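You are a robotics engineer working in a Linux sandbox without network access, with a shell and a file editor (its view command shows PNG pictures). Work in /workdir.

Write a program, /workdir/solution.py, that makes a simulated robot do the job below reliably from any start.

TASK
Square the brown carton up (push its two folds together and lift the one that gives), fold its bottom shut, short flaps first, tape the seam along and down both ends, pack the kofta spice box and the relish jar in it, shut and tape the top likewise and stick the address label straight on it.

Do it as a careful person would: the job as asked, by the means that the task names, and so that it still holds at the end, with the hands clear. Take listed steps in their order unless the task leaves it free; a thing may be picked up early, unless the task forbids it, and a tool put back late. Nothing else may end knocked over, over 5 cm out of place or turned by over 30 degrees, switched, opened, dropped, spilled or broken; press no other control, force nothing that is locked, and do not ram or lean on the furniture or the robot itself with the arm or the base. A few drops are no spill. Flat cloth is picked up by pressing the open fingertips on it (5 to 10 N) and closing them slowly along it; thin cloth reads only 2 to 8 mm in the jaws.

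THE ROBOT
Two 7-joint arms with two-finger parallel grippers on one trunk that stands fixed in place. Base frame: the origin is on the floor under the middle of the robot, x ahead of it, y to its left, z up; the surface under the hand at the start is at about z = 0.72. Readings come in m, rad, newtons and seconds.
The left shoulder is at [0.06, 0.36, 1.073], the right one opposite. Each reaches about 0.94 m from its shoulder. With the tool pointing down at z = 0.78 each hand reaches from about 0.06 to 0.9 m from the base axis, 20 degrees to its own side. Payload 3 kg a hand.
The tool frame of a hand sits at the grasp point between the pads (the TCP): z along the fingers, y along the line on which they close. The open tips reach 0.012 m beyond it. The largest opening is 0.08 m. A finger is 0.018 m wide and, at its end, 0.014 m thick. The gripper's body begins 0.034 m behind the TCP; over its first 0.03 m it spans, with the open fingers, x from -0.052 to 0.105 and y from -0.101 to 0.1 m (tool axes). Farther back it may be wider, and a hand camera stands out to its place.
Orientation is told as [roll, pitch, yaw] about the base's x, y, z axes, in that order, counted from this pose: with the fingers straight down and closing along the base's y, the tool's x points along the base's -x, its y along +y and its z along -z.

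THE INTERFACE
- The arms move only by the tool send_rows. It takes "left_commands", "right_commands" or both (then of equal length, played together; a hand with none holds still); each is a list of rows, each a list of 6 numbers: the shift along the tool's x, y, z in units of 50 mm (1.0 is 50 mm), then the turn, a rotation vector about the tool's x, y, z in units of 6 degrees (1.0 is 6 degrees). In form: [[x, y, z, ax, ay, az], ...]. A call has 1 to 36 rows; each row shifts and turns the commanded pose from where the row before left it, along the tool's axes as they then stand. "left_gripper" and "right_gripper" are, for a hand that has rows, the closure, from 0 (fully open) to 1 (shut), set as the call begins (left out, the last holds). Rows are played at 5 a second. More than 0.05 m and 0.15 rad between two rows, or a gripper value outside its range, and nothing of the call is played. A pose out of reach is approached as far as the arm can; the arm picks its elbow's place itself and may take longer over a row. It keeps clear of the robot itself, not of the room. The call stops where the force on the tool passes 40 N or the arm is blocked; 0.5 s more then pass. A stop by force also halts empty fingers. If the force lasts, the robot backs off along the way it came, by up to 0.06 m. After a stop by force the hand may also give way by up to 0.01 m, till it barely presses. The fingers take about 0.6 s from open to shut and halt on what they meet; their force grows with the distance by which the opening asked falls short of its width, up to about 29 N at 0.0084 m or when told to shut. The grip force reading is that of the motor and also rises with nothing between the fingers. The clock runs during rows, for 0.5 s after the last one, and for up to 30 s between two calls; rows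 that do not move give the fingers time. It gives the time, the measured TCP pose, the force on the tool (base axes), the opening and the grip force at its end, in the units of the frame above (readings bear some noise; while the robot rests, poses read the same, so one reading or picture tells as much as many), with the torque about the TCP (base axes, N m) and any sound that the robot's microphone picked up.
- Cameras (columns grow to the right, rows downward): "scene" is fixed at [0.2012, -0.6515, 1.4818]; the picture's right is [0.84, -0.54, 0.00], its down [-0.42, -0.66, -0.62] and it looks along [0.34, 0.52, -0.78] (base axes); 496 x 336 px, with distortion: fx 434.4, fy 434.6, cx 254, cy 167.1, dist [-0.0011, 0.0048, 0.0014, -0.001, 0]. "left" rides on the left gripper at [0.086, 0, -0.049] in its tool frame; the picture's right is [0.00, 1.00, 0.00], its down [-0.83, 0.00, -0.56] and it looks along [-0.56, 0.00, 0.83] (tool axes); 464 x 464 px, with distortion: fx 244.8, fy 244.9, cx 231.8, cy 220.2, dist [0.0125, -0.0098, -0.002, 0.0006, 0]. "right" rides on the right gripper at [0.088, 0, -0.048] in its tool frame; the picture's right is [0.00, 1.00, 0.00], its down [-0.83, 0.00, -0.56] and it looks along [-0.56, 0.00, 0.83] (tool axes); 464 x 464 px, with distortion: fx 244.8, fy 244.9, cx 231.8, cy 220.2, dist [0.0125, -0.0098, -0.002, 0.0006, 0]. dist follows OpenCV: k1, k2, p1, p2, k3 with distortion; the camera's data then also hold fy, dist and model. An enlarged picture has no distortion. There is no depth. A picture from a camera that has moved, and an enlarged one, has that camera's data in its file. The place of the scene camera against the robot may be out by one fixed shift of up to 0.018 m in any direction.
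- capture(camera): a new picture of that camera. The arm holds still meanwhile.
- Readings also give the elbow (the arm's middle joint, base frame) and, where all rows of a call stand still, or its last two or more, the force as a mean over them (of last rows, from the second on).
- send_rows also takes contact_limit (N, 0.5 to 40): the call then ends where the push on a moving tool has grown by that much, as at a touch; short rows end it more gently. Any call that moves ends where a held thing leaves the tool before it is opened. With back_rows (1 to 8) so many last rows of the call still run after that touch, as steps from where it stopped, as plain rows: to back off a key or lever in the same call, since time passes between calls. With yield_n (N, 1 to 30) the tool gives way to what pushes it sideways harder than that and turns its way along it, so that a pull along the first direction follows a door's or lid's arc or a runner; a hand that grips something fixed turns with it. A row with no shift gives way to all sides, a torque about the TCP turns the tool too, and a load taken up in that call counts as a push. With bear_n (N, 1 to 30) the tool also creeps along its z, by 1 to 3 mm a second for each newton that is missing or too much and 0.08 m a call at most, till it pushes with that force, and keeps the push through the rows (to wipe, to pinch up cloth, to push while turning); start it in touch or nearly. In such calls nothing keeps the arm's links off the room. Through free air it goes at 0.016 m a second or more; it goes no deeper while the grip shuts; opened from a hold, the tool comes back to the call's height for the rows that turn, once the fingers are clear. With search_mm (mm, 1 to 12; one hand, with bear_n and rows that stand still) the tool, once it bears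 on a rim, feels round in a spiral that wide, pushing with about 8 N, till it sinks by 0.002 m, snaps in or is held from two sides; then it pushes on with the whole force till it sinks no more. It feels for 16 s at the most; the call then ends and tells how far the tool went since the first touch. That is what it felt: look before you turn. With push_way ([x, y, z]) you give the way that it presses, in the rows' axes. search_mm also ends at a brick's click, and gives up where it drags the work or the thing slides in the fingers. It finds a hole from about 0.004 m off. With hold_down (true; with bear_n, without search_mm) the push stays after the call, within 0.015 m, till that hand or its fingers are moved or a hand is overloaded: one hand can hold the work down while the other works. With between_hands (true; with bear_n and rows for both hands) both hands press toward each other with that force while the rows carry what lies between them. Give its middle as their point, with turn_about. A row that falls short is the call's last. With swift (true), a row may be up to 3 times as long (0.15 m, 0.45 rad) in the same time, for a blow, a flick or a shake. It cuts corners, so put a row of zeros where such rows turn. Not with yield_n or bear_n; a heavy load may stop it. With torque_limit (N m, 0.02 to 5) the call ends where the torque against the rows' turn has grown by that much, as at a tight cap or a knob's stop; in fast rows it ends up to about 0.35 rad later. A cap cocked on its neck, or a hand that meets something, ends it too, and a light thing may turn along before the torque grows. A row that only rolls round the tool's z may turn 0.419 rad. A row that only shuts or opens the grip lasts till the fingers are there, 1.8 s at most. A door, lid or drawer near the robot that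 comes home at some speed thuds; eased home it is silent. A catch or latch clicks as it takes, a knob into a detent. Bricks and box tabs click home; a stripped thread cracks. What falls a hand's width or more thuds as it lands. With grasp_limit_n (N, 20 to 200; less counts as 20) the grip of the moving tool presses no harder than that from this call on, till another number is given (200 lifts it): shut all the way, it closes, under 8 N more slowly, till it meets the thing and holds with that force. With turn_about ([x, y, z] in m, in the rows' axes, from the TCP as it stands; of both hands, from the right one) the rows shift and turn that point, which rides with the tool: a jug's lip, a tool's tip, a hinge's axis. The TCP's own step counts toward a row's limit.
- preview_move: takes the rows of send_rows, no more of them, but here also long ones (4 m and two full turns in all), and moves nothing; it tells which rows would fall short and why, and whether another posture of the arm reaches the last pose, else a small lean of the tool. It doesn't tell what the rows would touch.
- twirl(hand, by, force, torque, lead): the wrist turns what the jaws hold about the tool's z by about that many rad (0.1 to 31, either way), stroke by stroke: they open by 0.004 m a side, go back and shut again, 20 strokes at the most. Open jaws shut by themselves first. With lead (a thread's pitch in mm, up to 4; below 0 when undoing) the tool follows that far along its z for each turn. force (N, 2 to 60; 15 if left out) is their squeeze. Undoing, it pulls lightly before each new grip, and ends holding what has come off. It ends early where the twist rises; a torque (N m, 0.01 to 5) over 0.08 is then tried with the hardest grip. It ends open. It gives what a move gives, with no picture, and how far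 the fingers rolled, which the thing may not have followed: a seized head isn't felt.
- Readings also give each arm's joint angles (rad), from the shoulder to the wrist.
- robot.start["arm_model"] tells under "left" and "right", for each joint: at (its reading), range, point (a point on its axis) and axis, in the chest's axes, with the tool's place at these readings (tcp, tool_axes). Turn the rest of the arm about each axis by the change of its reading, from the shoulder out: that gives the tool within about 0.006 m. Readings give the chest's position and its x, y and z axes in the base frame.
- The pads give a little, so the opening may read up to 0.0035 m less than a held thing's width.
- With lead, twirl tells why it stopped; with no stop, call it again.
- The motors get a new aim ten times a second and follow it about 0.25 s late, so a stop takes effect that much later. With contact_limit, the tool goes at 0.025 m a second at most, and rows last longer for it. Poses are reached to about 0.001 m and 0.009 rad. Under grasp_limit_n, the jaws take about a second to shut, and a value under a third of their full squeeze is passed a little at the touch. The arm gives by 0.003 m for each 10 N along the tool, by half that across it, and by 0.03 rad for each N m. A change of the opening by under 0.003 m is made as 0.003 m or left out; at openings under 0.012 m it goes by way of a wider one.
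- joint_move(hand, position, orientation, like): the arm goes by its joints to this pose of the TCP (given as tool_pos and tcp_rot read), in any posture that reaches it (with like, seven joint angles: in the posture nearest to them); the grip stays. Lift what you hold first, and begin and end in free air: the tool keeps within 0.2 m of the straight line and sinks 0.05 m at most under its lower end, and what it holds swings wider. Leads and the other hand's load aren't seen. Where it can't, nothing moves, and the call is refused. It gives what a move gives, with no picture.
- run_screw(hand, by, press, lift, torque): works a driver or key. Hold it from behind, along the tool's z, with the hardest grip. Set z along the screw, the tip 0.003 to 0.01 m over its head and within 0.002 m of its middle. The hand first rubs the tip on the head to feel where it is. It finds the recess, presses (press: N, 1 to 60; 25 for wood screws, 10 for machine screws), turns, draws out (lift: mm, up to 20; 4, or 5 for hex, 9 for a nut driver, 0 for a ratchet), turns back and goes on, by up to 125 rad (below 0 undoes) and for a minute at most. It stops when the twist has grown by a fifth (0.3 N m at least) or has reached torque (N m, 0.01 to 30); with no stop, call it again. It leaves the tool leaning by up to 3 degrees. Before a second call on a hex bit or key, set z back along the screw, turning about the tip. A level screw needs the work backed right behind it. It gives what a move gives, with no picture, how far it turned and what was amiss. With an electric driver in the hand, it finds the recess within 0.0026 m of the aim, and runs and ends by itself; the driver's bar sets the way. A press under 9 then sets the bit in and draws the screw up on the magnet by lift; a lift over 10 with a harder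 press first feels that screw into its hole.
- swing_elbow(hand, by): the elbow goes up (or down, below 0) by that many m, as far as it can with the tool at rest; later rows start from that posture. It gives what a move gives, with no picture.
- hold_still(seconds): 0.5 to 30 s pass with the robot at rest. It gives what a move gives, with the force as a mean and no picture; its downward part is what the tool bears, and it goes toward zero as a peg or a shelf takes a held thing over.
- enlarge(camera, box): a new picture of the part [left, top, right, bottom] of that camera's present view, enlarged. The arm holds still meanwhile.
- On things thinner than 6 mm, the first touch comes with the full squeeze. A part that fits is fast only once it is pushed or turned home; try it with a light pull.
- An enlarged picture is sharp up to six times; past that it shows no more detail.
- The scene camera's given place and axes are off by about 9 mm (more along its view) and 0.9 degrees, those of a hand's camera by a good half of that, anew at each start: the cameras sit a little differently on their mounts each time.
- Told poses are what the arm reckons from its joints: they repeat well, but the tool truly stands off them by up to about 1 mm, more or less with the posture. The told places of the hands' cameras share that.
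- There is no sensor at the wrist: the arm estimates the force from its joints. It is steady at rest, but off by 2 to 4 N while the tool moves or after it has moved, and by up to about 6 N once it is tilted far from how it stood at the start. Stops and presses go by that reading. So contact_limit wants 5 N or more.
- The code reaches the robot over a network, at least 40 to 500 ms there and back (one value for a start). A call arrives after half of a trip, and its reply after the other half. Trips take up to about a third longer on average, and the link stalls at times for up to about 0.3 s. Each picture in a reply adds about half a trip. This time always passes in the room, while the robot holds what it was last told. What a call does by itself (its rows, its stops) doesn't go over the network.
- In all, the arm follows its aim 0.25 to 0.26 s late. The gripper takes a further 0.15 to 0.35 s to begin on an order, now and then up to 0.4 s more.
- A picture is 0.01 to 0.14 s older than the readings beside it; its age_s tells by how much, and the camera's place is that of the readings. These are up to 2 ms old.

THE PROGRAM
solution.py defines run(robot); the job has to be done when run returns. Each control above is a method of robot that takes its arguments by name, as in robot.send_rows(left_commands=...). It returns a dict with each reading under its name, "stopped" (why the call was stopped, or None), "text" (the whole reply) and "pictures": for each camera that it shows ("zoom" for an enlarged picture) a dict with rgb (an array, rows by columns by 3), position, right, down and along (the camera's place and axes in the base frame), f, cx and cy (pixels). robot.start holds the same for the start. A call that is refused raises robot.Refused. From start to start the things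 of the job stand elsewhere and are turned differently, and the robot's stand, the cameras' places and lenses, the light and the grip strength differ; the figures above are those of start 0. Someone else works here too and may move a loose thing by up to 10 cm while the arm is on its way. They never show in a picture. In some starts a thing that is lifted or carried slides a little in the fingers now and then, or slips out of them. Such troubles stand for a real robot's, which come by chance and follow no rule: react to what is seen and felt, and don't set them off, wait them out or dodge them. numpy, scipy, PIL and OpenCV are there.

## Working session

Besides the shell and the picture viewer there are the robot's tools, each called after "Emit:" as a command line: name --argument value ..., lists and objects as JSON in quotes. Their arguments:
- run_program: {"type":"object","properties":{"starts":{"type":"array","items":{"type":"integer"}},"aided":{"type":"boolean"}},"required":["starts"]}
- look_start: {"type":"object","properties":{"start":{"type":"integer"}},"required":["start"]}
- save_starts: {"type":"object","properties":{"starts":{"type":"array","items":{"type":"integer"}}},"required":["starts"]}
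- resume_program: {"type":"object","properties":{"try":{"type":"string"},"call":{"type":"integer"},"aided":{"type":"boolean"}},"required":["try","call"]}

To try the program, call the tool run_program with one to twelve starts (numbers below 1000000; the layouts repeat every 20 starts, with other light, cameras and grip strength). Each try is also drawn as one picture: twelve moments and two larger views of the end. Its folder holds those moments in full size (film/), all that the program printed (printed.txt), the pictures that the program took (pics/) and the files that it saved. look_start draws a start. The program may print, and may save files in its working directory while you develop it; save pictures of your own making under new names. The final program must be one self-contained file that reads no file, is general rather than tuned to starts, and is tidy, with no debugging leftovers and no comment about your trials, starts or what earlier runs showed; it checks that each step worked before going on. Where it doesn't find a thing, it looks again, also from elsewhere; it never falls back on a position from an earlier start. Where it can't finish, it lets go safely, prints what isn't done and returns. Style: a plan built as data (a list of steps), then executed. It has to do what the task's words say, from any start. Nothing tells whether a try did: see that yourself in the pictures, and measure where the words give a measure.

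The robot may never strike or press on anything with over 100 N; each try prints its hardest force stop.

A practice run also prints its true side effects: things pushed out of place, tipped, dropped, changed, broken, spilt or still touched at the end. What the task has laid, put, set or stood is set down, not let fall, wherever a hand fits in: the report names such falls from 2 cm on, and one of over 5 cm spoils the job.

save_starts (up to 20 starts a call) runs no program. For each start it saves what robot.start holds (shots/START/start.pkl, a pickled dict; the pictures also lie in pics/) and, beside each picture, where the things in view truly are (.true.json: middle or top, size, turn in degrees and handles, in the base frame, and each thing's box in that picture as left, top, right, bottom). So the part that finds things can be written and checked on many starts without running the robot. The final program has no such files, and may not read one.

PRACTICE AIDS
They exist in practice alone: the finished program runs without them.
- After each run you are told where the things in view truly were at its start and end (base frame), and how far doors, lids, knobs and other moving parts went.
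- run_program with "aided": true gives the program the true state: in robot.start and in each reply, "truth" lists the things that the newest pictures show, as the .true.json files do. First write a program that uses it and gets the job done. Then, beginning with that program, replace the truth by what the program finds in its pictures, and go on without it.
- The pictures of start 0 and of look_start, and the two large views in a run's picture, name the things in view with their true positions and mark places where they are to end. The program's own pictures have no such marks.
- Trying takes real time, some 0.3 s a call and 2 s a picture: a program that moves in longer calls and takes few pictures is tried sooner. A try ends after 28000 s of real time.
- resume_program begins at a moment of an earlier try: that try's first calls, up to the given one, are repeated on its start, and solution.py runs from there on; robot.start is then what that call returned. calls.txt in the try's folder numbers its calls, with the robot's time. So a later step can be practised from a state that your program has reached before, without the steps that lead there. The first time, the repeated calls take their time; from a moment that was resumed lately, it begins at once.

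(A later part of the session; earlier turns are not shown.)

```bash
cd /workdir/dev/src; cat d_things.py e_arms.py
```

```text
# ---------------------------------------------------------------- shapes of the things

OPEN, SHUT = (0, 0, 0, 0), (90, 90, 90, 90)      # flap angles: right side, far end, left side, near end
GUN_ROLLER = vec(0.1412, -0.0502, 0)             # gun axes: handle to nose, towards the blade, up when it lies
GUN_ROLL = vec(0.036, 0.009, 0)
GUN_HANDLE = ((-0.153, -0.019), (-0.0282, -0.0062), (-0.015, 0.015))
GUN_Z, ROLLER_RADIUS, ROLL_RADIUS, HUB_RADIUS, ROLL_HALF = TABLE + 0.029, 0.0123, 0.0535, 0.037, 0.025
LEAFLET_WIDTH, LEAFLET_HEIGHT, LEAFLET_LEAN = 0.42, 0.32, 35


def hand_blocks(pose, opening=0.0, whole=True):
    """The gripper, and with `whole` its camera and wrist too, as boxes."""
    gap = opening / 2
    spans = [((-0.02, 0.02), (-0.102, 0.102), (-0.105 if whole else -0.06, -0.034))]
    for s in (-1, 1):
        spans += [((-0.01, 0.01), sorted((s * gap, s * (gap + 0.015))), (-0.008, TIP)),
                  ((-0.011, 0.011), sorted((s * (gap + 0.002), s * (gap + 0.027))), (-0.036, -0.008))]
    if whole:
        spans += [((-0.052, -0.02), (-0.017, 0.017), (-0.08, -0.045)), ((0.078, 0.115), (-0.016, 0.016), (-0.083, -0.05)),
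                  ((0.02, 0.09), (-0.01, 0.01), (-0.13, -0.083)), ((-0.046, 0.046), (-0.046, 0.046), (-0.27, -0.105))]
    return [Block.spanning(pose.p, pose.R, *span) for span in spans]


def tube_faces(origin, along, across, tube, shear, lower, upper):
    """Both faces of the four walls and eight flaps; the origin is the middle of the first wall's inner face."""
    slant = WIDTH * (along * cos(shear) + across * sin(shear))
    start = origin - along * LENGTH / 2
    ring = [start, start + along * LENGTH, start + along * LENGTH + slant, start + slant, start]
    sense = np.cross(along, across)
    faces = []
    for k in range(4):
        span = ring[k + 1] - ring[k]
        way = unit(span)
        out = np.cross(way, sense)
        half = HEIGHT / 2 - SHORT_DROP * (k % 2)
        gap = way * (0.003 if k % 2 else 0.001)
        middle = ring[k] + out * CARD / 2
        for side in (-CARD / 2, CARD / 2):
            faces.append(quad(middle + out * side - tube * half, span, tube * 2 * half))
            for end, angle in ((-tube, lower[k]), (tube, upper[k])):
                normal = out * cos(angle) + end * sin(angle)
                faces.append(quad(middle + end * half + gap + normal * side, span - 2 * gap,
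                                  FLAP * (end * cos(angle) - out * sin(angle))))
    return faces


def lying_faces(values):
    """The carton on a long wall: that wall's place, then how far it is opened."""
    place = Place(*values[:3])
    shear = values[3] if len(values) > 3 else 2.0
    return tube_faces(place.at(z=TABLE + CARD), place.along, Z, place.across, shear, OPEN, OPEN)


def standing_faces(values, rim):
    """The carton with its upper hinges at `rim`: place, angle between the walls, the four upper flaps."""
    place, shear = Place(*values[:3]), values[3]
    origin = place.at(-WIDTH / 2 * cos(shear), -WIDTH / 2 * sin(shear), rim - HEIGHT / 2)
    return tube_faces(origin, place.along, place.across, Z, shear, OPEN if rim == RIM_INVERTED else SHUT, values[4:8])


def label_faces(values, z=LABEL_Z):
    place = Place(*values[:3])
    return [quad(place.at(-LABEL_LENGTH / 2, -LABEL_WIDTH / 2, z), place.along * LABEL_LENGTH, place.across * LABEL_WIDTH)]


def leaflet_faces(place):
    """The leaflet's foot, as it shows on a chart of the table."""
    return [quad(place.at(0, -LEAFLET_WIDTH / 2), place.across * LEAFLET_WIDTH, place.along * 0.04)]


def lid_faces(values):
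    return [disc(vec(values[0], values[1], TABLE + JAR_HEIGHT - drop), JAR_RADIUS - inset)
            for drop, inset in ((0, 0.001), (0.006, 0), (0.012, 0))]


def gun_faces(centre, axes, handle=GUN_HANDLE):
    """The gun's red parts: handle and hub."""
    hub = centre + disc(GUN_ROLL + Z * ROLL_HALF, HUB_RADIUS, 28) @ axes.T
    return Block.spanning(centre, axes, *handle).faces() + [hub]


def blocks_of(name, place):
    """A thing on the table (of the carton, its flat state) as boxes to keep clear of."""
    if name == "carton":
        return [Block.standing(place, (-0.112, 0.262), (-0.127, 0.127), (0, 0.013))]
    if name == "jar":
        return [Block.standing(place.shifted(0, 0, yaw), (-0.026, 0.026), (-0.014, 0.014), (0, JAR_HEIGHT))
                for yaw in (0, 60, 120)]
    if name == "box":
        return [Block(place.at(z=TABLE + BOX_SIZE[2] / 2), place.axes, BOX_SIZE / 2)]
    if name == "gun":
        roll = place.shifted(*GUN_ROLL[:2])
        return ([Block.standing(roll.shifted(0, 0, yaw), (-0.054, 0.054), (-0.023, 0.023), (0, 0.058)) for yaw in (0, 45, 90, 135)]
                + [Block.standing(place, *GUN_HANDLE[:2], (0, 0.045)), Block.standing(place, (0.08, 0.155), (-0.063, -0.015), (0, 0.056))])
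    if name == "label":
        return [Block.standing(place, (-0.033, 0.086), (-0.06, 0.06), (0, 0.075)),
                Block.standing(place, (-0.057, -0.033), (-0.038, 0.038), (0.06, 0.076))]
    axes = turn(place.across, LEAFLET_LEAN) @ place.axes
    return [Block.spanning(place.at(), axes, (0, 0.05), (-LEAFLET_WIDTH / 2, LEAFLET_WIDTH / 2), (0, LEAFLET_HEIGHT))]


def block_faces(name, place):
    return [face for block in blocks_of(name, place) for face in block.faces()]


def card_contrast(view):
    return view.warmth, view.brown, view.neutral


def filled(mask, size):
    return cv2.morphologyEx(mask.astype(np.uint8), cv2.MORPH_CLOSE, np.ones((size, size), np.uint8)) > 0


LYING = Outline(lying_faces, card_contrast)
LABEL = Outline(label_faces, lambda v: (v.rgb.min(2), v.white, ~v.white))
JAR = Outline(lid_faces, lambda v: (v.rgb[..., 1] - v.rgb[..., 2], v.yellow, ~v.yellow))
BOX = Outline(lambda values: block_faces("box", Place(*values)), lambda v: (v.warmth, v.warm, v.neutral))
GUN = Outline(lambda values: gun_faces(Place(*values).at(z=GUN_Z), Place(*values).axes),
              lambda v: (v.rgb[..., 0] - 2 * v.rgb[..., 1] + 0.8 * v.rgb[..., 2], v.red, ~v.red))


class Looks(NamedTuple):
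    """How to search for a thing: its shape and colour, the level that shows it, the yaws it may have."""
    faces: Callable
    colour: Callable
    z: float
    yaws: range
    least_score: float
    outline: Outline = None


LOOKS = {
    "carton": Looks(lying_faces, lambda v: v.card, TABLE + 0.008, range(-140, -39, 4), 0.5, LYING),
    "label": Looks(label_faces, lambda v: filled(v.white, 7), LABEL_Z, range(-60, 61, 6), 0.45, LABEL),
    "leaflet": Looks(leaflet_faces, lambda v: filled(v.pale & v.free, 25), TABLE + 0.01, range(-24, 25, 2), 0.3),
    "jar": Looks(lid_faces, lambda v: v.yellow, TABLE + JAR_HEIGHT - 0.003, range(1), 0.45, JAR),
    "box": Looks(BOX.faces, lambda v: filled(v.warm, 7), TABLE + 0.03, range(0, 180, 10), 0.45, BOX),
    "gun": Looks(GUN.faces, lambda v: v.red, TABLE + 0.05, range(-90, 91, 5), 0.45, GUN),
}


def find(name, views, near=None, others=(), roughly=False):
    """The thing's place in the views, leaving the faces of other things aside; None if it isn't there."""
    looks = LOOKS[name]
    large = name in ("carton", "leaflet")
    span = 0.42 if large or name == "gun" else 0.2
    xs, ys = ((0.15, 1.05), (-0.95, 0.65)) if near is None else np.add.outer(near[:2], (-span, span))
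    chart = Chart(xs, ys, 0.006 if large else 0.003)
    colour = chart.mean(views, lambda v: looks.colour(v) & ~v.silhouette(others, 1), looks.z)
    for _ in range(4):
        place, score = chart.best_place(colour, looks.faces, looks.yaws)
        if score < looks.least_score:
            break
        if roughly or looks.outline is None:
            return place
        values, found = fit_outline(views, looks.outline, place, (0.02, 0.02, 10), (7, 4, 2.5, 2.5))
        if found > 0.4:
            return Place(*values)
        colour[np.hypot(chart.grid[..., 0] - place.x, chart.grid[..., 1] - place.y) < 0.035] = 0
    return None


def find_table(views):
    """The table's front left corner, with `along` pointing away from the front edge."""
    chart = Chart((0.2, 0.8), (-0.7, 0.75), 0.004)
    grey = chart.mean(views, lambda v: v.table, TABLE)
    points, grey = chart.grid[np.isfinite(grey)], grey[np.isfinite(grey)]

    def sharpest_rise(positions, values):
        bins = ((positions - positions.min()) / chart.cell).astype(int)
        profile = np.bincount(bins, values) / np.maximum(np.bincount(bins), 20)
        rise = gaussian_filter1d(profile, 2, order=1, mode="nearest") * (np.cumsum(profile) < 8)
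        return rise.max(), positions.min() + chart.cell * (rise.argmax() + 0.5)

    (_, front), yaw = max((sharpest_rise(points @ heading(yaw), grey), yaw) for yaw in np.arange(-12, 12.1, 0.5))
    strip = np.abs(points @ heading(yaw) - front - 0.16) < 0.14
    _, left = sharpest_rise(points[strip] @ heading(yaw - 90), grey[strip])
    return Place(*(heading(yaw) * front + heading(yaw - 90) * left)[:2], yaw)


# ---------------------------------------------------------------- the arms

CAMERA = Pose(vec(0.087, 0, -0.0485), turn(Y, -34.26) @ turn(Z, 90))      # in tool axes


def viewpoint(eye, target, yaw):
    """The hand pose that puts its camera at the eye, looking at the target."""
    along = unit(target - eye)
    right = unit(heading(yaw + 90) - along * (heading(yaw + 90) @ along))
    R = np.column_stack([right, np.cross(along, right), along]) @ CAMERA.R.T
    return Pose(eye - R @ CAMERA.p, R)


def twist_and_lean(hand, pose):
    """A pose's yaw, counted within the wrist's range, and the lean that comes on top of it."""
    axis = np.cross(-Z, pose.R[:, 2])
    lean = axis * np.arctan2(np.linalg.norm(axis), -pose.R[2, 2]) / max(np.linalg.norm(axis), 1e-9)
    middle = yaw_of(pose.p - SHOULDER[hand]) + (45 if hand == "right" else -45)
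    yaw = middle + wrap(yaw_of(-Rotation.from_rotvec(-lean).apply(pose.R[:, 0])) - middle)
    return yaw, turn(Z, -yaw) @ lean


def glide(hand, start, end, count=8):
    """Poses from start to end that turn the wrist the way round that it can go."""
    (yaw0, lean0), (yaw1, lean1) = twist_and_lean(hand, start), twist_and_lean(hand, end)
    return [Pose(start.p + (end.p - start.p) * t, turn(Z, yaw0 + (yaw1 - yaw0) * t)
                 @ Rotation.from_rotvec(lean0 + (lean1 - lean0) * t).as_matrix() @ FINGERS_DOWN)
            for t in np.arange(1, count + 1) / count]


class Arms:
    """Sends the hands along poses and keeps their latest readings."""

    def __init__(self, robot):
        self.robot, self.reply, self.heard = robot, robot.start, ""
        self.aim = {hand: self.pose(hand) for hand in HANDS}

    def pose(self, hand):
        R = Rotation.from_euler("xyz", self.reply[hand + "_tcp_rot"]).as_matrix() @ FINGERS_DOWN
        return Pose(vec(*self.reply[hand + "_tool_pos"]), R)

    def force(self, hand):
        return vec(*self.reply[hand + "_wrist_force"])

    def width(self, hand):
        return self.reply[hand + "_width"]

    def rows_for(self, paths, step, spin):
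        rows = {hand: [] for hand in paths}
        for ends in zip(*paths.values()):
            legs = [(end.p - self.aim[hand].p, Rotation.from_matrix(self.aim[hand].R.T @ end.R).as_rotvec(degrees=True))
                    for hand, end in zip(paths, ends)]
            count = int(max(max(np.linalg.norm(shift) / step, np.linalg.norm(twist) / spin) for shift, twist in legs)) + 1
            for hand, end, (shift, twist) in zip(paths, ends, legs):
                for k in range(count):
                    R = self.aim[hand].R @ Rotation.from_rotvec(twist * k / count, degrees=True).as_matrix()
                    rows[hand].append(np.concatenate([R.T @ shift / 0.05, twist / 6]) / count)
                self.aim[hand] = end
        return rows

    def follow(self, paths, grips, step=0.048, spin=8.4, rest=0, **options):
        """Plays the hands' paths together. True if a touch that was asked for ended them."""
        rows = {hand: np.array(own + [np.zeros(6)] * rest) for hand, own in self.rows_for(paths, step, spin).items()}
        options.update({hand + "_gripper": grip for hand, grip in zip(paths, grips) if grip is not None})
        for first in range(0, max(map(len, rows.values())), 36):
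            self.reply = self.robot.send_rows(**{hand + "_commands": own[first:first + 36].tolist()
                                                 for hand, own in rows.items()}, **options)
            lines = self.reply["text"].splitlines()
            self.heard += " ".join(line for line in lines if line.startswith("heard"))
            fault = self.reply["stopped"] or next((line for line in lines if "out of reach" in line), None)
            if fault:
                self.aim.update({hand: self.pose(hand) for hand in paths})
                if "as much as was asked" in fault:
                    return True
                raise Trouble(fault)
        return False

    def go(self, hand, *poses, grip=None, **options):
        return self.follow({hand: poses or [self.aim[hand]]}, [grip], **options)

    def go_both(self, *pairs, grips=(None, None), **options):
        """Each pair is a pose for the left hand and one for the right; None keeps a hand where it is."""
        paths = {hand: [self.aim[hand]] for hand in HANDS}
        for pair in pairs:
            for hand, pose in zip(HANDS, pair):
                paths[hand].append(paths[hand][-1] if pose is None else pose)
        return self.follow({hand: path[1:] for hand, path in paths.items()}, grips, **options)

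    def fly(self, hand, pose, *then, **options):
        return self.go(hand, *glide(hand, self.aim[hand], pose), *then, **options)

    def fly_both(self, pair, *then, **options):
        glides = [glide(hand, self.aim[hand], pose) for hand, pose in zip(HANDS, pair)]
        return self.go_both(*zip(*glides), *then, **options)

    def rise(self, *hands, height=1.03, **options):
        """Takes the hands (or both) straight up to the height, if they are under it."""
        low = [hand for hand in hands or HANDS if self.aim[hand].p[2] < height - 0.001]
        if low:
            self.follow({hand: [self.aim[hand].at_height(height)] for hand in low}, (), **options)

    def picture(self, hand):
        return self.robot.capture(camera=hand)["pictures"][hand]
```

```bash
cd /workdir/dev/src; cat f_poses.py h_scene.py
```

```text
# ---------------------------------------------------------------- where the hands go

DRIFT = 0.068                                                    # how far the carton slides while it is squared
GUN_GRIP = Pose(vec(-0.032, -0.0172, -0.003), FINGERS_DOWN)      # the hand, in the gun's axes


def pitched(way, pitch):
    """Tool axes with the fingers pointing that way and down by the pitch, one above the other."""
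    return hand_axes(np.cross(Z, way), -way, 90 - pitch)


def squaring(base, angle, push, lift=0.0):
    """The fingertips at the two folds of the carton, which lies on a wall at `base` and is opened by the angle."""
    behind = CARD * sin(angle)
    if angle > 45:                                               # the rising wall must miss the left gripper
        behind = max(behind, 0.038 + CARD * sin(angle) - (0.059 - CARD * cos(angle)) * cos(angle) / sin(angle))
    low = np.interp(angle, (15, 30, 50), (0.003, 0.0045, 0.006))
    left = base.at(push - LENGTH / 2 - behind, 0, TABLE + low)
    right = base.at(LENGTH / 2 + WIDTH * cos(angle) - push, 0, TABLE + CARD + WIDTH * sin(angle) + lift)
    return [Pose(point - R @ vec(-0.009, 0, TIP), R)
            for point, R in ((left, hand_axes(-base.along, lean=5)), (right, hand_axes(base.along, lean=4)))]


def drifted(flat, angle):
    """The carton is slid to the right as it opens, so that it has room to lean over to the left."""
    return flat.shifted(np.interp(angle, (30, 50, 90), (0, 0.04, 0.085)))


def roof_pinch(lying, shear):
    """The left hand round the edge of the lying carton's uppermost bottom flap."""
    edge = lying.at(WIDTH * cos(shear), -HEIGHT / 2 - FLAP, TABLE + 1.5 * CARD + WIDTH * sin(shear))
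    R = pitched(lying.across, 45)
    return Pose(edge + R @ vec(0, 0.011, 0.010), R)


def lifted_by_roof(pinch, lying):
    """The way up from there, on which the carton swings round to hang."""
    return [Pose(pinch.p + (Z + lying.across * 0.6) * rise, pitched(lying.across, pitch))
            for rise, pitch in ((0.08, 45), (0.12, 55), (0.15, 75), (0.15, 90))]


def side_pinch(carton, side):
    """The left hand round an upright long flap of the inverted carton."""
    return Pose(carton.at(0, side * SIDE_HINGE, RIM_INVERTED + FLAP - 0.011), hand_axes(-carton.along))


class Flap(NamedTuple):
    """An upper flap: the middle of its hinge and the way out of the carton."""
    hinge: np.ndarray
    out: np.ndarray

    @classmethod
    def long(cls, carton, rim, side):
        return cls(carton.at(0, side * SIDE_HINGE, rim), carton.across * side)

    @classmethod
    def short(cls, carton, rim, end):
        return cls(carton.at(end * END_HINGE, 0, rim - SHORT_DROP), carton.along * end)

    def on_edge(self, angle, R, push=0.0015):
        """The fingertips' end face on the flap's edge."""
        way, _ = flap_ways(self.out, angle)
        return tip_at(self.hinge + way * FLAP + self.out * CARD / 2 + R[:, 2] * push, R)

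    def on_face(self, angle, radius, R, face=1, gap=0.0):
        """A fingertip on the flap's outer (1) or inner (-1) face."""
        way, normal = flap_ways(self.out, angle)
        return touching(self.hinge + way * radius + face * normal * (CARD / 2 + gap), face * normal, R)

    def beside_edge(self, angle, gap=0.0):
        """The side of the upright fingers against the flap's edge."""
        way, _ = flap_ways(self.out, angle)
        return Pose(self.hinge + way * FLAP + self.out * (0.011 + gap), hand_axes(self.out))


def gun_on(carton, rim, along, up, pitch, grip=GUN_GRIP):
    """The right hand when the gun's roller is at that place over the seam, its handle raised by the pitch."""
    nose = carton.along * cos(pitch) - Z * sin(pitch)
    axes = np.column_stack([nose, np.cross(-carton.across, nose), -carton.across])
    return Pose(carton.at(along, 0, rim + up) + axes @ (grip.p - GUN_ROLLER), axes @ grip.R)


def astride_seam(carton, rim, along):
    """The left hand with one open finger on each long flap."""
    return Pose(carton.at(along, 0, rim + 0.006), hand_axes(carton.along * np.sign(along)))


def gun_blocks(hand, grip=GUN_GRIP):
    """The gun in the hand, as boxes."""
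    axes = hand.R @ grip.R.T
    origin = hand.p - axes @ grip.p - axes @ (Z * GUN_Z)
    return [Block(origin + axes @ b.centre, axes @ b.axes, b.half) for b in blocks_of("gun", Place(0, 0))]


def squeezing(pivot, roll, push):
    """Both hands, nearly level, pressing on the long walls at the pivot (a place and its height)."""
    place, z = pivot
    up = turn(place.across, roll) @ Z
    poses = []
    for out, slant in ((place.across, 8 + roll / 6), (-place.across, 8)):
        fingers = -out * cos(slant) - up * sin(slant)
        camera = up * cos(slant) - out * sin(slant)
        R = np.column_stack([camera, np.cross(fingers, camera), fingers])
        poses.append(tip_at(place.at(z=z) + out * (SIDE - push + 0.009 * abs(sin(slant))), R))
    return poses


def quarter_turn(start, end, corner, push=0.006):
    """The squeezed carton turned by 90 degrees, its lowest edge (along, below the pivot) just over the table."""
    pairs = [squeezing(start, -90, push)]
    for angle in np.linspace(0, 90, 16):
        place = Place(*(vec(*start[0]) + (vec(*end[0]) - start[0]) * angle / 90))
        pairs.append(squeezing((place, TABLE + 0.01 + corner[0] * sin(angle) + corner[1] * cos(angle)), angle - 90, push))
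    return pairs + [squeezing(end, 0, push)]


def flip_turns(carton, goal):
    """Start, end and lowest edge of the two quarter turns that bring the inverted carton upright at the goal."""
    midway = goal._replace(yaw=min(goal.yaw, 12))
    return [((carton.shifted(-0.035), TABLE + 0.13), (midway.shifted(0.04), TABLE + END + 0.035), (END + 0.035, 0.13)),
            ((midway.shifted(0.002), TABLE + END + 0.02), (goal.shifted(0.02), TABLE + 0.087), (0.087, END + 0.02))]


def moving_grasps(name, place):
    """Ways to take a thing off the table, the plainest first."""
    if name == "gun":
        return [Pose(place.at(z=GUN_Z) + place.axes @ GUN_GRIP.p, place.axes @ GUN_GRIP.R)]
    if name == "jar":
        return [Pose(place.at(z=TABLE + 0.055), hand_axes(heading(yaw))) for yaw in range(0, 360, 20)]
    return [Pose(place.at(along * end, 0, TABLE + 0.037), hand_axes(place.along * end, lean=lean))
            for along, lean in ((0, 0), (-0.015, 0), (0.015, 0), (-0.02, -25), (0.02, 15)) for end in (1, -1)]


def packing_grasp(name, place, camera_way, floor=0.0):
    """The hand on the jar or the box, leaning so that it can reach the carton's floor."""
    ahead, z, lean = (0.0, 0.052, 37) if name == "jar" else (0.005, 0.033, 34)
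    return Pose(place.at(z=TABLE + floor + z) + camera_way * ahead, hand_axes(camera_way, lean=-lean))


def packing_grasps(name, place):
    ways = [heading(yaw) for yaw in range(0, 360, 20)] if name == "jar" else [place.along, -place.along]
    return [packing_grasp(name, place, way) for way in ways]


# ---------------------------------------------------------------- room to work in

@lru_cache
def hand_shape(opening):
    return np.concatenate([block.points() for block in hand_blocks(Pose(np.zeros(3), np.eye(3)), opening)])


def hand_points(poses, opening=0.0):
    return np.concatenate([pose.p + hand_shape(opening) @ pose.R.T for pose in poses])


def face_points(faces):
    u, v = np.reshape(np.meshgrid(*[np.linspace(0, 1, 14)] * 2), (2, -1, 1))
    return np.concatenate([face[0] + u * (face[1] - face[0]) + v * (face[3] - face[0]) for face in faces])


def underside(*clouds):
    """The lowest of the points over each bit of the table."""
    points = np.concatenate(clouds)
    points = points[np.argsort(points[:, 2])]
    _, first = np.unique(np.floor(points[:, :2] / 0.012) @ (1, 1000), return_index=True)
    return points[first]


def placed(points, place):
    return place.at(z=0) + points @ place.axes.T


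def clearance(points, blocks):
    """The least gap between the points and the blocks, up to 0.05."""
    low, high = points.min(0), points.max(0)
    near = [b for b in blocks if np.linalg.norm(b.centre - np.clip(b.centre, low, high)) < np.linalg.norm(b.half) + 0.05]
    return min([0.05] + [block.distance(points).min() for block in near])


def reach_margin(hand, poses):
    """How far the poses stay within the arm's reach and the wrist's turn; below zero where they don't."""
    margins = []
    for pose in poses:
        stretch = np.linalg.norm(pose.p - pose.R[:, 2] * 0.21 - SHOULDER[hand])
        twist = twist_and_lean(hand, pose)[0] - yaw_of(pose.p - SHOULDER[hand]) - (45 if hand == "right" else -45)
        margins += [stretch - 0.3, 0.775 - stretch, (155 - abs(twist)) / 1000]
    return min(margins)


def squaring_room():
    """What the hands and the carton sweep through while it is squared and stood up, in the flat carton's axes."""
    flat = Place(0, 0)
    lying = flat.shifted(DRIFT)
    pinch = roof_pinch(lying, 88)
    hands = [pose for angle in (2, 15, 30, 50, 90) for pose in squaring(drifted(flat, angle), angle, -0.01)]
    return underside(hand_points(hands + [pinch, pinch.moved(-Y * 0.045)], 0.056),
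                     face_points(lying_faces(flat) + lying_faces((*lying, 110)) + lying_faces((*lying, 137))))


def standing_room():
    return underside(face_points(standing_faces((0, 0, 0, 75, *OPEN), RIM_INVERTED)),
                     face_points(standing_faces((0, 0, -35, 90, *OPEN), RIM_INVERTED)))


def taping_extremes(carton, rim):
    return [gun_on(carton, rim, *way) for way in ((0.14, -0.06, 92), (-0.133, 0, 38), (-0.133, -0.06, 58))]


def working_room(yaw):
    """The same for all that is done to the carton at its working place, which has that yaw."""
    carton = Place(0, 0, yaw)
    hands = [pose for turning in flip_turns(carton, carton) for pair in quarter_turn(*turning, -0.015)[1::4] for pose in pair]
    guns = taping_extremes(carton, RIM_UPRIGHT)
    return underside(hand_points(hands, 0.048), hand_points(guns, 0.022),
                     face_points(standing_faces((*carton, 90, *OPEN), RIM_INVERTED)),
                     *[block.points() for pose in guns for block in gun_blocks(pose)])

# ---------------------------------------------------------------- what is where

KEEPER = {"carton": "right", "gun": "right", "leaflet": "right", "label": "left", "jar": "left", "box": "left"}
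PARK = {"left": Pose(vec(0.40, 0.25, 1.08), hand_axes(heading(135))),
        "right": Pose(vec(0.45, -0.52, 1.08), hand_axes(heading(-135)))}
ASIDE = Pose(vec(0.3, 0.68, 1.1), hand_axes(-X))       # the left hand, while the right works on its side


class Job:
    """The arms, and what their cameras have shown so far."""

    def __init__(self, robot):
        self.arms = Arms(robot)
        self.mounts = {hand: np.zeros(6) for hand in HANDS}
        self.greys = dict.fromkeys(HANDS)
        self.table = None
        self.places, self.shapes = {}, {}          # of the things on the table
        self.spots = {}                            # where the carton is to be squared, stood up and worked on
        self.needed = None                         # points of the room that this takes
        self.rim, self.shear = RIM_INVERTED, 2.0
        self.held = None                           # what is held, by which hand, and a pose to set it down in

    @property
    def carton(self):
        return self.places["carton"]

    def note(self, name, place, shape=None):
        self.places[name], self.shapes[name] = place, shape or blocks_of(name, place)

    def blocks_besides(self, *names):
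        return [block for name, shape in self.shapes.items() if name not in names for block in shape]

    def table_margin(self, points):
        """How far the points lie inside the table's front and left edges."""
        return (((points - self.table.at()) @ self.table.axes)[..., :2] * (1, -1)).min()

    def look(self, hand):
        view = View(self.arms.picture(hand), self.mounts[hand], self.greys[hand])
        self.greys[hand] = view.grey
        for each in HANDS:
            view.hide(hand_blocks(self.arms.pose(each), self.arms.width(each), whole=each != hand))
        return view

    def look_from(self, hand, pose):
        self.arms.fly(hand, pose, rest=1)
        return self.look(hand)

    def seek(self, name, views=(), near=None, roughly=False):
        """Finds a thing in the views; failing that, from one lookout after another."""
        hand = KEEPER[name]
        side = 1 if hand == "left" else -1
        lookouts = [viewpoint(vec(x, y * side - 0.1, 1.17), vec(x + 0.12, y * side - 0.1, TABLE), 0)
                    for x, y in ((0.36, 0.2), (0.58, 0.2), (0.55, 0.42), (0.36, 0.42))]
        others = [face for block in self.blocks_besides(name) for face in block.faces()]
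        place = find(name, views, near, others, roughly) if views else None
        for lookout in lookouts:
            if place is None:
                self.arms.rise()
                self.arms.fly_both([lookout if each == hand else PARK[each] for each in HANDS], rest=1)
                place = find(name, [self.look(hand)], None, others, roughly)
        if place is None:
            raise Trouble(f"the {name} is nowhere to be seen")
        self.note(name, place)
        return place

    def confirm(self, name, hand):
        """Places the thing more exactly from close by. If it has been moved, looks for it and gives up the move."""
        before = self.places[name]
        values, found = fit_outline([self.look(hand)], LOOKS[name].outline, before, (0.01, 0.01, 5), (20, 12, 7, 4, 2.5))
        if found < 0.25 or before.distance(Place(*values)) > 0.012:
            self.arms.rise(hand, rest=1)
            self.seek(name, [self.look(hand)], near=before)
            raise Trouble(f"the {name} is not where it was")
        self.note(name, Place(*values))

    def watch(self, target):
        """A view of the target from either side."""
        self.arms.rise(height=target[2] + 0.12)
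        self.arms.fly_both([Pose(target + heading(yaw) * 0.17 + Z * 0.23, hand_axes(heading(yaw))) for yaw in (135, -105)],
                           grips=(0, 0), rest=1)
        return [self.look(hand) for hand in HANDS]

    def measure_lying(self, guess, shear):
        """Places the carton that lies on its side; returns how far it is opened."""
        views = self.watch(guess.at(z=TABLE + 0.17))
        values, found = max((fit_outline(views, LYING, (*guess, start), (0.03, 0.03, 10, 15), (20, 12, 7, 4, 2.5))
                             for start in (shear, 55, 20)), key=lambda fit: fit[1])
        if found < 0.3:
            raise Trouble("the carton doesn't lie as expected")
        self.note("carton", Place(*values[:3]), [Block.standing(Place(*values[:3]), (-0.115, 0.15), (-0.127, 0.127), (0, 0.16))])
        return values[3]

    def measure_standing(self, flaps, shear=88, guess=None):
        """Places the standing carton; returns the angle between its walls and the angles of its upper flaps."""
        guess = guess or self.carton
        views = self.watch(guess.at(z=self.rim))
        outline = Outline(lambda values: standing_faces(values, self.rim), card_contrast)
        spread = (0.02, 0.02, 8, 8 if shear < 85 else 1.5, 10, 10, 10, 10)
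        values, found = fit_outline(views, outline, (*guess, shear, *flaps), spread)
        if found < 0.5:
            chart = Chart(guess.x + vec(-0.3, 0.3), guess.y + vec(-0.3, 0.3), 0.005)
            rough, _ = chart.best_place(chart.mean(views, lambda v: v.card, self.rim - 0.02) ** 2,
                                        lambda p: [quad(p.at(-END, -SIDE), p.along * 2 * END, p.across * 2 * SIDE)],
                                        guess.yaw + np.arange(-40, 41, 8))
            values, found = max((values, found), fit_outline(views, outline, (*rough, shear, *flaps), spread,
                                                             (30, 20, 12, 7, 4, 2.5)), key=lambda fit: fit[1])
        if found < 0.3:
            raise Trouble("the carton doesn't stand as expected")
        place, half = Place(*values[:3]), SIDE + FLAP * sin(max(0, -min(flaps)))
        self.note("carton", place, [Block.standing(place, (-END, END), (-half, half), (0, self.rim + FLAP - TABLE))])
        return values[3], values[4:]


def survey(job):
    """Finds all things, and from several views of two of them, how the cameras sit on their mounts."""
    arms = job.arms
    job.shapes.clear()
    arms.fly_both([viewpoint(vec(0.42, y, 1.2), vec(0.56, y, TABLE), 0) for y in (0.12, -0.4)], grips=(0, 0), rest=1)
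    views = {hand: [job.look(hand)] for hand in HANDS}
    carton = job.seek("carton", views["left"] + views["right"], roughly=True)
    label = job.seek("label", views["left"], roughly=True)
    for hand, side, target in (("right", 1, carton.at(0.075)), ("left", -1, (carton.at(-0.1) + label.at()) / 2)):
        target[0] = min(target[0], 0.66)
        for yaw, offset in ((0, vec(-0.12, 0.02, 0.33)), (90, vec(-0.03, -0.11, 0.36)), (160, vec(0.06, -0.05, 0.36))):
            views[hand].append(job.look_from(hand, viewpoint(target + offset * (1, side, 1), target, yaw * side)))
        arms.fly(hand, PARK[hand])
        job.mounts[hand] = fit_mount(views[hand], [(LYING, carton), (LABEL, label)])
    job.table = find_table(views["left"] + views["right"])
    for name in ("carton", "label", "gun", "leaflet", "jar", "box"):
        job.seek(name, views["left"] + views["right"] if name == "leaflet" else views[KEEPER[name]])
```

```bash
cd /workdir/dev/src; cat j_room.py k_erect.py
```

```text
# ---------------------------------------------------------------- steps: making room

def choose_spots(job):
    """Picks the places where the carton is squared, stood up and worked on: in reach and clear of what must stay."""
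    fixed = job.blocks_besides("carton", "jar", "box")
    flat, sweep = job.carton, squaring_room()
    sheet = underside(face_points(lying_faces(Place(0, 0))))

    def for_squaring(place):
        left, right = zip(*[squaring(drifted(place, angle), angle, 0) for angle in (2, 90, 137)])
        pinch = roof_pinch(place.shifted(DRIFT), 88)
        reach = min(reach_margin("left", [*left[:2], pinch, lifted_by_roof(pinch, place)[-1]]), reach_margin("right", right))
        support = job.table_margin(np.array([place.at(along, -HEIGHT / 2) for along in (-0.12, 0.27)])) - 0.02
        way = clearance(placed(sheet, Place(*(vec(*place) + flat) / 2)), fixed) + 0.012
        return min(clearance(placed(sweep, place), fixed), reach, support, way, 0.015) - 0.03 * place.distance(flat)

    def for_standing(place):
        reach = reach_margin("left", [side_pinch(place, 1).raised(0.05), side_pinch(place, -1)])
        support = job.table_margin(place.at()) - 0.14
        return min(clearance(placed(stand, place), fixed), reach, support, 0.025) - 0.02 * place.distance(work)

    def for_working(place):
        reach = min(reach_margin("right", taping_extremes(place, RIM_INVERTED) + taping_extremes(place, RIM_UPRIGHT)),
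                    reach_margin("left", [astride_seam(place, RIM_INVERTED, 0.05).raised(0.13)]))
        support = job.table_margin(place.at()) - 0.12
        room = clearance(place.at(z=0) + rooms[place.yaw], fixed)
        return min(room, reach, support, 0.02) - 0.0004 * place.yaw - 0.02 * abs(place.y + 0.16)

    rooms, stand = {yaw: working_room(yaw) for yaw in (15, 20, 25, 30)}, standing_room()
    work = max((Place(*p) for p in product(np.arange(0.45, 0.6, 0.01), np.arange(-0.25, -0.07, 0.015), rooms)), key=for_working)
    job.spots = {
        "square": max((flat.shifted(*shift) for shift in product(np.arange(-8, 9) * 0.015, np.arange(-12, 4) * 0.015)), key=for_squaring),
        "stand": max((Place(x, y, -90) for x, y in product(np.arange(0.44, 0.62, 0.02), np.arange(-0.24, 0, 0.02))), key=for_standing),
        "work": work}
    job.needed = underside(placed(sweep, job.spots["square"]), placed(sheet, flat), placed(stand, job.spots["stand"]),
                           placed(sheet, Place(*(vec(*job.spots["square"]) + flat) / 2)), work.at(z=0) + rooms[work.yaw])


def grasp_margin(job, name, hand, pose):
    """The room and reach that a hand has to spare when it takes the thing in that pose."""
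    reach = reach_margin(hand, [pose, pose.raised(0.2)])
    return reach if reach < -0.01 else min(reach, 0.025, clearance(hand_points([pose], OPENING[name]), job.blocks_besides(name)))


def best_grasp(job, name, hand, poses):
    def worth(pose):
        twist = twist_and_lean(hand, pose)[0] - (60 if hand == "right" else -70)
        return grasp_margin(job, name, hand, pose) - 0.00004 * abs(twist) - 0.1 * np.linalg.norm(pose.p - job.places[name].at())
    return max(poses, key=worth)


def handy(job, name, place):
    """The margin with which the right hand can take the thing from that place for packing."""
    return max(grasp_margin(job, name, "right", pose) for pose in packing_grasps(name, place)[::3 if name == "jar" else 1])


def take(job, name, hand, grasps):
    """Looks at the thing from just above, takes it and lifts it. Returns the grasp."""
    arms = job.arms
    pose = best_grasp(job, name, hand, grasps(name, job.places[name]))
    if grasp_margin(job, name, hand, pose) < -0.005:
        raise Trouble(f"the {hand} hand can't get at the {name}")
    arms.rise(hand)
    arms.fly(hand, pose.at_height(1.03), pose.raised(0.14), grip=1 - OPENING[name] / 0.08, rest=1)
    for height in (0.06, 0.0):
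        job.confirm(name, hand)
        pose = min(grasps(name, job.places[name]), key=lambda other: np.abs(other.R - pose.R).sum() + 10 * np.linalg.norm(other.p - pose.p))
        if arms.go(hand, pose.raised(height), rest=1, **({} if height else {"contact_limit": 12})):
            raise Trouble(f"the hand met something on its way down to the {name}")
    job.held = (name, hand, pose)
    arms.go(hand, grip=1, rest=4)
    if abs(arms.width(hand) - THICKNESS[name]) > 0.005:
        raise Trouble(f"the {name} is not properly between the fingers")
    del job.shapes[name]
    if name == "gun":
        measure_gun_grip(job)
    arms.go(hand, pose.raised(0.03), step=0.015)
    arms.rise(hand, height=0.98, step=0.03)
    return pose


def set_down(job, pose):
    """Lowers what is held until it stands, and lets go."""
    arms, (name, hand, _) = job.arms, job.held
    job.held = (name, hand, pose)
    if arms.aim[hand].p[2] > pose.p[2] + 0.025:
        arms.go(hand, pose.raised(0.02), step=0.03)
    arms.go(hand, pose.raised(-0.002), contact_limit=8)
    arms.go(hand, grip=1 - OPENING[name] / 0.08, rest=4)
    job.held = None


def relocate(job, name, keep_clear):
    """The left hand moves the jar or the box off the points, if it can to where the right hand gets at it."""
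    others = job.blocks_besides(name)

    def freedom(place):
        points = np.concatenate([block.points(0.03) for block in blocks_of(name, place)])
        return min(clearance(keep_clear, blocks_of(name, place)), clearance(points, others), job.table_margin(points), 0.025)

    spots = [Place(*p) for p in product(np.arange(0.34, 0.72, 0.03), np.arange(0.0, 0.46, 0.03), (0,) if name == "jar" else (0, 45, 90, 135))]
    spots = [spot for spot in spots if freedom(spot) > 0.02] or [max(spots, key=freedom)]
    grasp = take(job, name, "left", moving_grasps)
    start = job.places[name]

    def releases(spot):
        turns = [turn(Z, spot.yaw - start.yaw + yaw) for yaw in range(0, 360, 60 if name == "jar" else 180)]
        return [Pose(spot.at() + T @ (grasp.p - start.at()), T @ grasp.R) for T in turns]

    def worth(spot):
        room = max(grasp_margin(job, name, "left", pose) for pose in releases(spot))
        return 3 * min(room, 0.012) + np.clip(handy(job, name, spot), 0, 0.02) - 0.02 * spot.distance(start)

    spot = max(spots, key=worth)
    job.places[name] = spot
    pose = best_grasp(job, name, "left", releases(spot))
    job.arms.fly("left", pose.at_height(0.98), step=0.035)
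    set_down(job, pose)
    job.arms.go("left", pose.raised(0.14), rest=1)
    job.seek(name, [job.look("left")], near=spot)
    job.arms.rise("left")


def clear_room(job):
    """Puts the jar and the box aside where they stand in the way."""
    choose_spots(job)
    for name in ("jar", "box"):
        if clearance(job.needed, job.shapes[name]) < 0.012:
            relocate(job, name, job.needed)
    job.arms.fly("left", PARK["left"])

# ---------------------------------------------------------------- steps: erecting the carton

def find_flat(job):
    middle = job.carton.at(0.075)
    middle[0] = min(middle[0], 0.68)
    job.arms.rise()
    view = job.look_from("right", viewpoint(middle + vec(-0.11, 0, 0.36), middle, 0))
    return job.seek("carton", [view], near=job.carton)


def slide_flat(job):
    """Drags the flat carton, under the right fingertips, to where there is room to square it."""
    arms = job.arms
    for _ in range(3):
        before, flat = job.carton, find_flat(job)
        if flat.distance(before) > 0.03:
            clear_room(job)
        goal = job.spots["square"]
        if flat.distance(goal) < 0.008:
            return
        press = tip_at(flat.at(0.075, 0, TABLE + 2 * CARD), hand_axes(-flat.across))
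        arms.fly("right", press.raised(0.12), press.raised(0.02), grip=0)
        arms.go("right", press.raised(-0.003), step=0.006, rest=1)
        arms.go("right", press.moved(goal.at() - flat.at()).raised(-0.003), step=0.012, rest=1)
        job.note("carton", goal)
    raise Trouble("the flat carton doesn't follow the fingers")


def square_up(job):
    """Pushes the two folds together, lifts the one that gives and bends it past square, so that it stays."""
    arms, flat, start = job.arms, job.carton, job.shear
    lying = flat.shifted(DRIFT)

    def opening(angle):
        push = np.interp(angle, (4, 12, 20, 30, 45), (0.013, 0.009, 0.006, 0.004, 0.003))
        return squaring(drifted(flat, angle), angle, push, np.interp(angle, (20, 60, 85), (0, -0.001, -0.003)))

    def bearing_down(angle):
        return squaring(lying, angle, 0.003, np.interp(angle, (95, 120, 137), (-0.006, -0.003, -0.001)))[1]

    beside = squaring(flat, start, -0.008)
    arms.rise()
    arms.fly_both([pose.at_height(0.98) for pose in beside], [pose.raised(0.04) for pose in beside], grips=(0.3, 0.3))
    if arms.go_both(beside, contact_limit=10):
        raise Trouble("a finger came down on the flat carton")
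    arms.go_both(opening(start), step=0.003, rest=2)
    arms.go_both(*[opening(angle) for angle in (*np.arange(3, 20, 1.5), *np.arange(21, 91, 3)) if angle > start], step=0.01)
    arms.go("right", bearing_down(84), step=0.002, rest=1)
    left = arms.aim["left"].moved(-flat.along * 0.025)
    arms.go("left", left, step=0.005)
    arms.go("left", left.moved(Z * 0.3 - flat.along * 0.05))
    arms.go("right", *map(bearing_down, np.linspace(87, 136, 17)), step=0.01, rest=2)
    arms.go("right", *[squaring(lying, angle, 0.002, 0.001)[1] for angle in np.linspace(133, 88, 12)], step=0.012)
    arms.go("right", arms.aim["right"].moved(flat.along * 0.02 + Z * 0.08))
    job.shear = job.measure_lying(lying, 88)
    if job.shear < 60:
        raise Trouble("the carton has not stayed square")


def stand_up(job):
    """Lifts the lying carton by a flap, so that it swings bottom up, and stands it on its top flaps."""
    arms, lying = job.arms, job.carton
    pinch = roof_pinch(lying, job.shear)
    before = pinch.moved(-lying.across * 0.04)
    arms.fly_both([before.raised(0.13), PARK["right"]], (before, None), grips=(0.5, 0))
    arms.go("left", pinch, step=0.015, rest=1)
    arms.go("left", pinch.raised(0.015), grip=1, step=0.003, rest=1)
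    if arms.width("left") < 0.0012:
        raise Trouble("the fingers missed the flap")
    rest = side_pinch(job.spots["stand"], 1)
    job.held = ("carton", "left", rest)
    arms.go("left", *lifted_by_roof(pinch, lying), step=0.015, spin=5)
    arms.fly("left", rest.raised(0.04), step=0.02, spin=6)
    set_down(job, rest)
    job.rim = RIM_INVERTED
    job.shear, _ = job.measure_standing(OPEN, 77, job.spots["stand"])


def fold_short_flaps_together(job):
    """Both hands fold the bottom's short flaps in at once, which also trues the carton."""
    arms = job.arms
    flaps = [Flap.short(job.carton, RIM_INVERTED, end) for end in (-1, 1)]

    def pushing(angle, gap=0.0):
        radius = np.interp(angle, (20, 45, 90, 120), (0.06, 0.04, 0.029, 0.031))
        return [flap.on_face(angle, radius, hand_axes(flap.out, lean=55), gap=gap) for flap in flaps]

    ready = pushing(0, 0.03)
    arms.fly_both([Pose(pose.p + Z * 0.1 + flap.out * 0.03, hand_axes(flap.out, lean=30)) for pose, flap in zip(ready, flaps)],
                  ready, grips=(1, 1))
    arms.go_both(*map(pushing, np.arange(0, 121, 5)), step=0.01, rest=3)
    arms.go_both(*map(pushing, (95, 70, 40)), step=0.015)
    arms.go_both([arms.aim[hand].moved(Z * 0.05 + flap.out * 0.05) for hand, flap in zip(HANDS, flaps)])
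    job.shear, _ = job.measure_standing((0, 60, 0, 60))


def turn_to_work(job):
    """Lifts the carton by a long flap and sets it down where the tape gun can run along it."""
    arms = job.arms
    pinch, rest = side_pinch(job.carton, -1), side_pinch(job.spots["work"].shifted(0, 0, 180), -1)
    arms.fly_both([pinch.raised(0.07), PARK["right"]], grips=(0.6, 0))
    arms.go("left", pinch, step=0.02)
    arms.go("left", grip=1, rest=4)
    if arms.width("left") < 0.0012:
        raise Trouble("the fingers missed the flap")
    job.held = ("carton", "left", rest)
    arms.go("left", pinch.raised(0.03), step=0.012)
    arms.fly("left", rest.raised(0.03), step=0.015, spin=5)
    set_down(job, rest)
    job.measure_standing((0, 60, 0, 60), guess=job.spots["work"])


def turn_over(job):
    """Both hands squeeze the carton and turn it upright, in two quarter turns."""
    arms, goal = job.arms, job.spots["work"]
    turns = flip_turns(job.carton, goal)
    ready = squeezing(turns[0][0], -90, -0.015)
    arms.fly_both([pose.raised(0.2) for pose in ready], ready, grips=(0.4, 0.4))
    for start, end, corner in turns:
        first, *turning, last = quarter_turn(start, end, corner)
        arms.go_both(squeezing(start, -90, -0.015))
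        arms.go_both(first, step=0.006, rest=1)
        arms.go_both(*turning, step=0.018, spin=7)
        arms.go_both(last, step=0.004, rest=1)
        arms.go_both(squeezing(end, 0, -0.015), step=0.01)
    job.rim = RIM_UPRIGHT
    arms.go_both(*[[pose.at_height(1.05) for pose in squeezing(end, roll, -0.045)] for roll in (0, -30, -60, -90)])
    job.measure_standing(OPEN, guess=goal)
```

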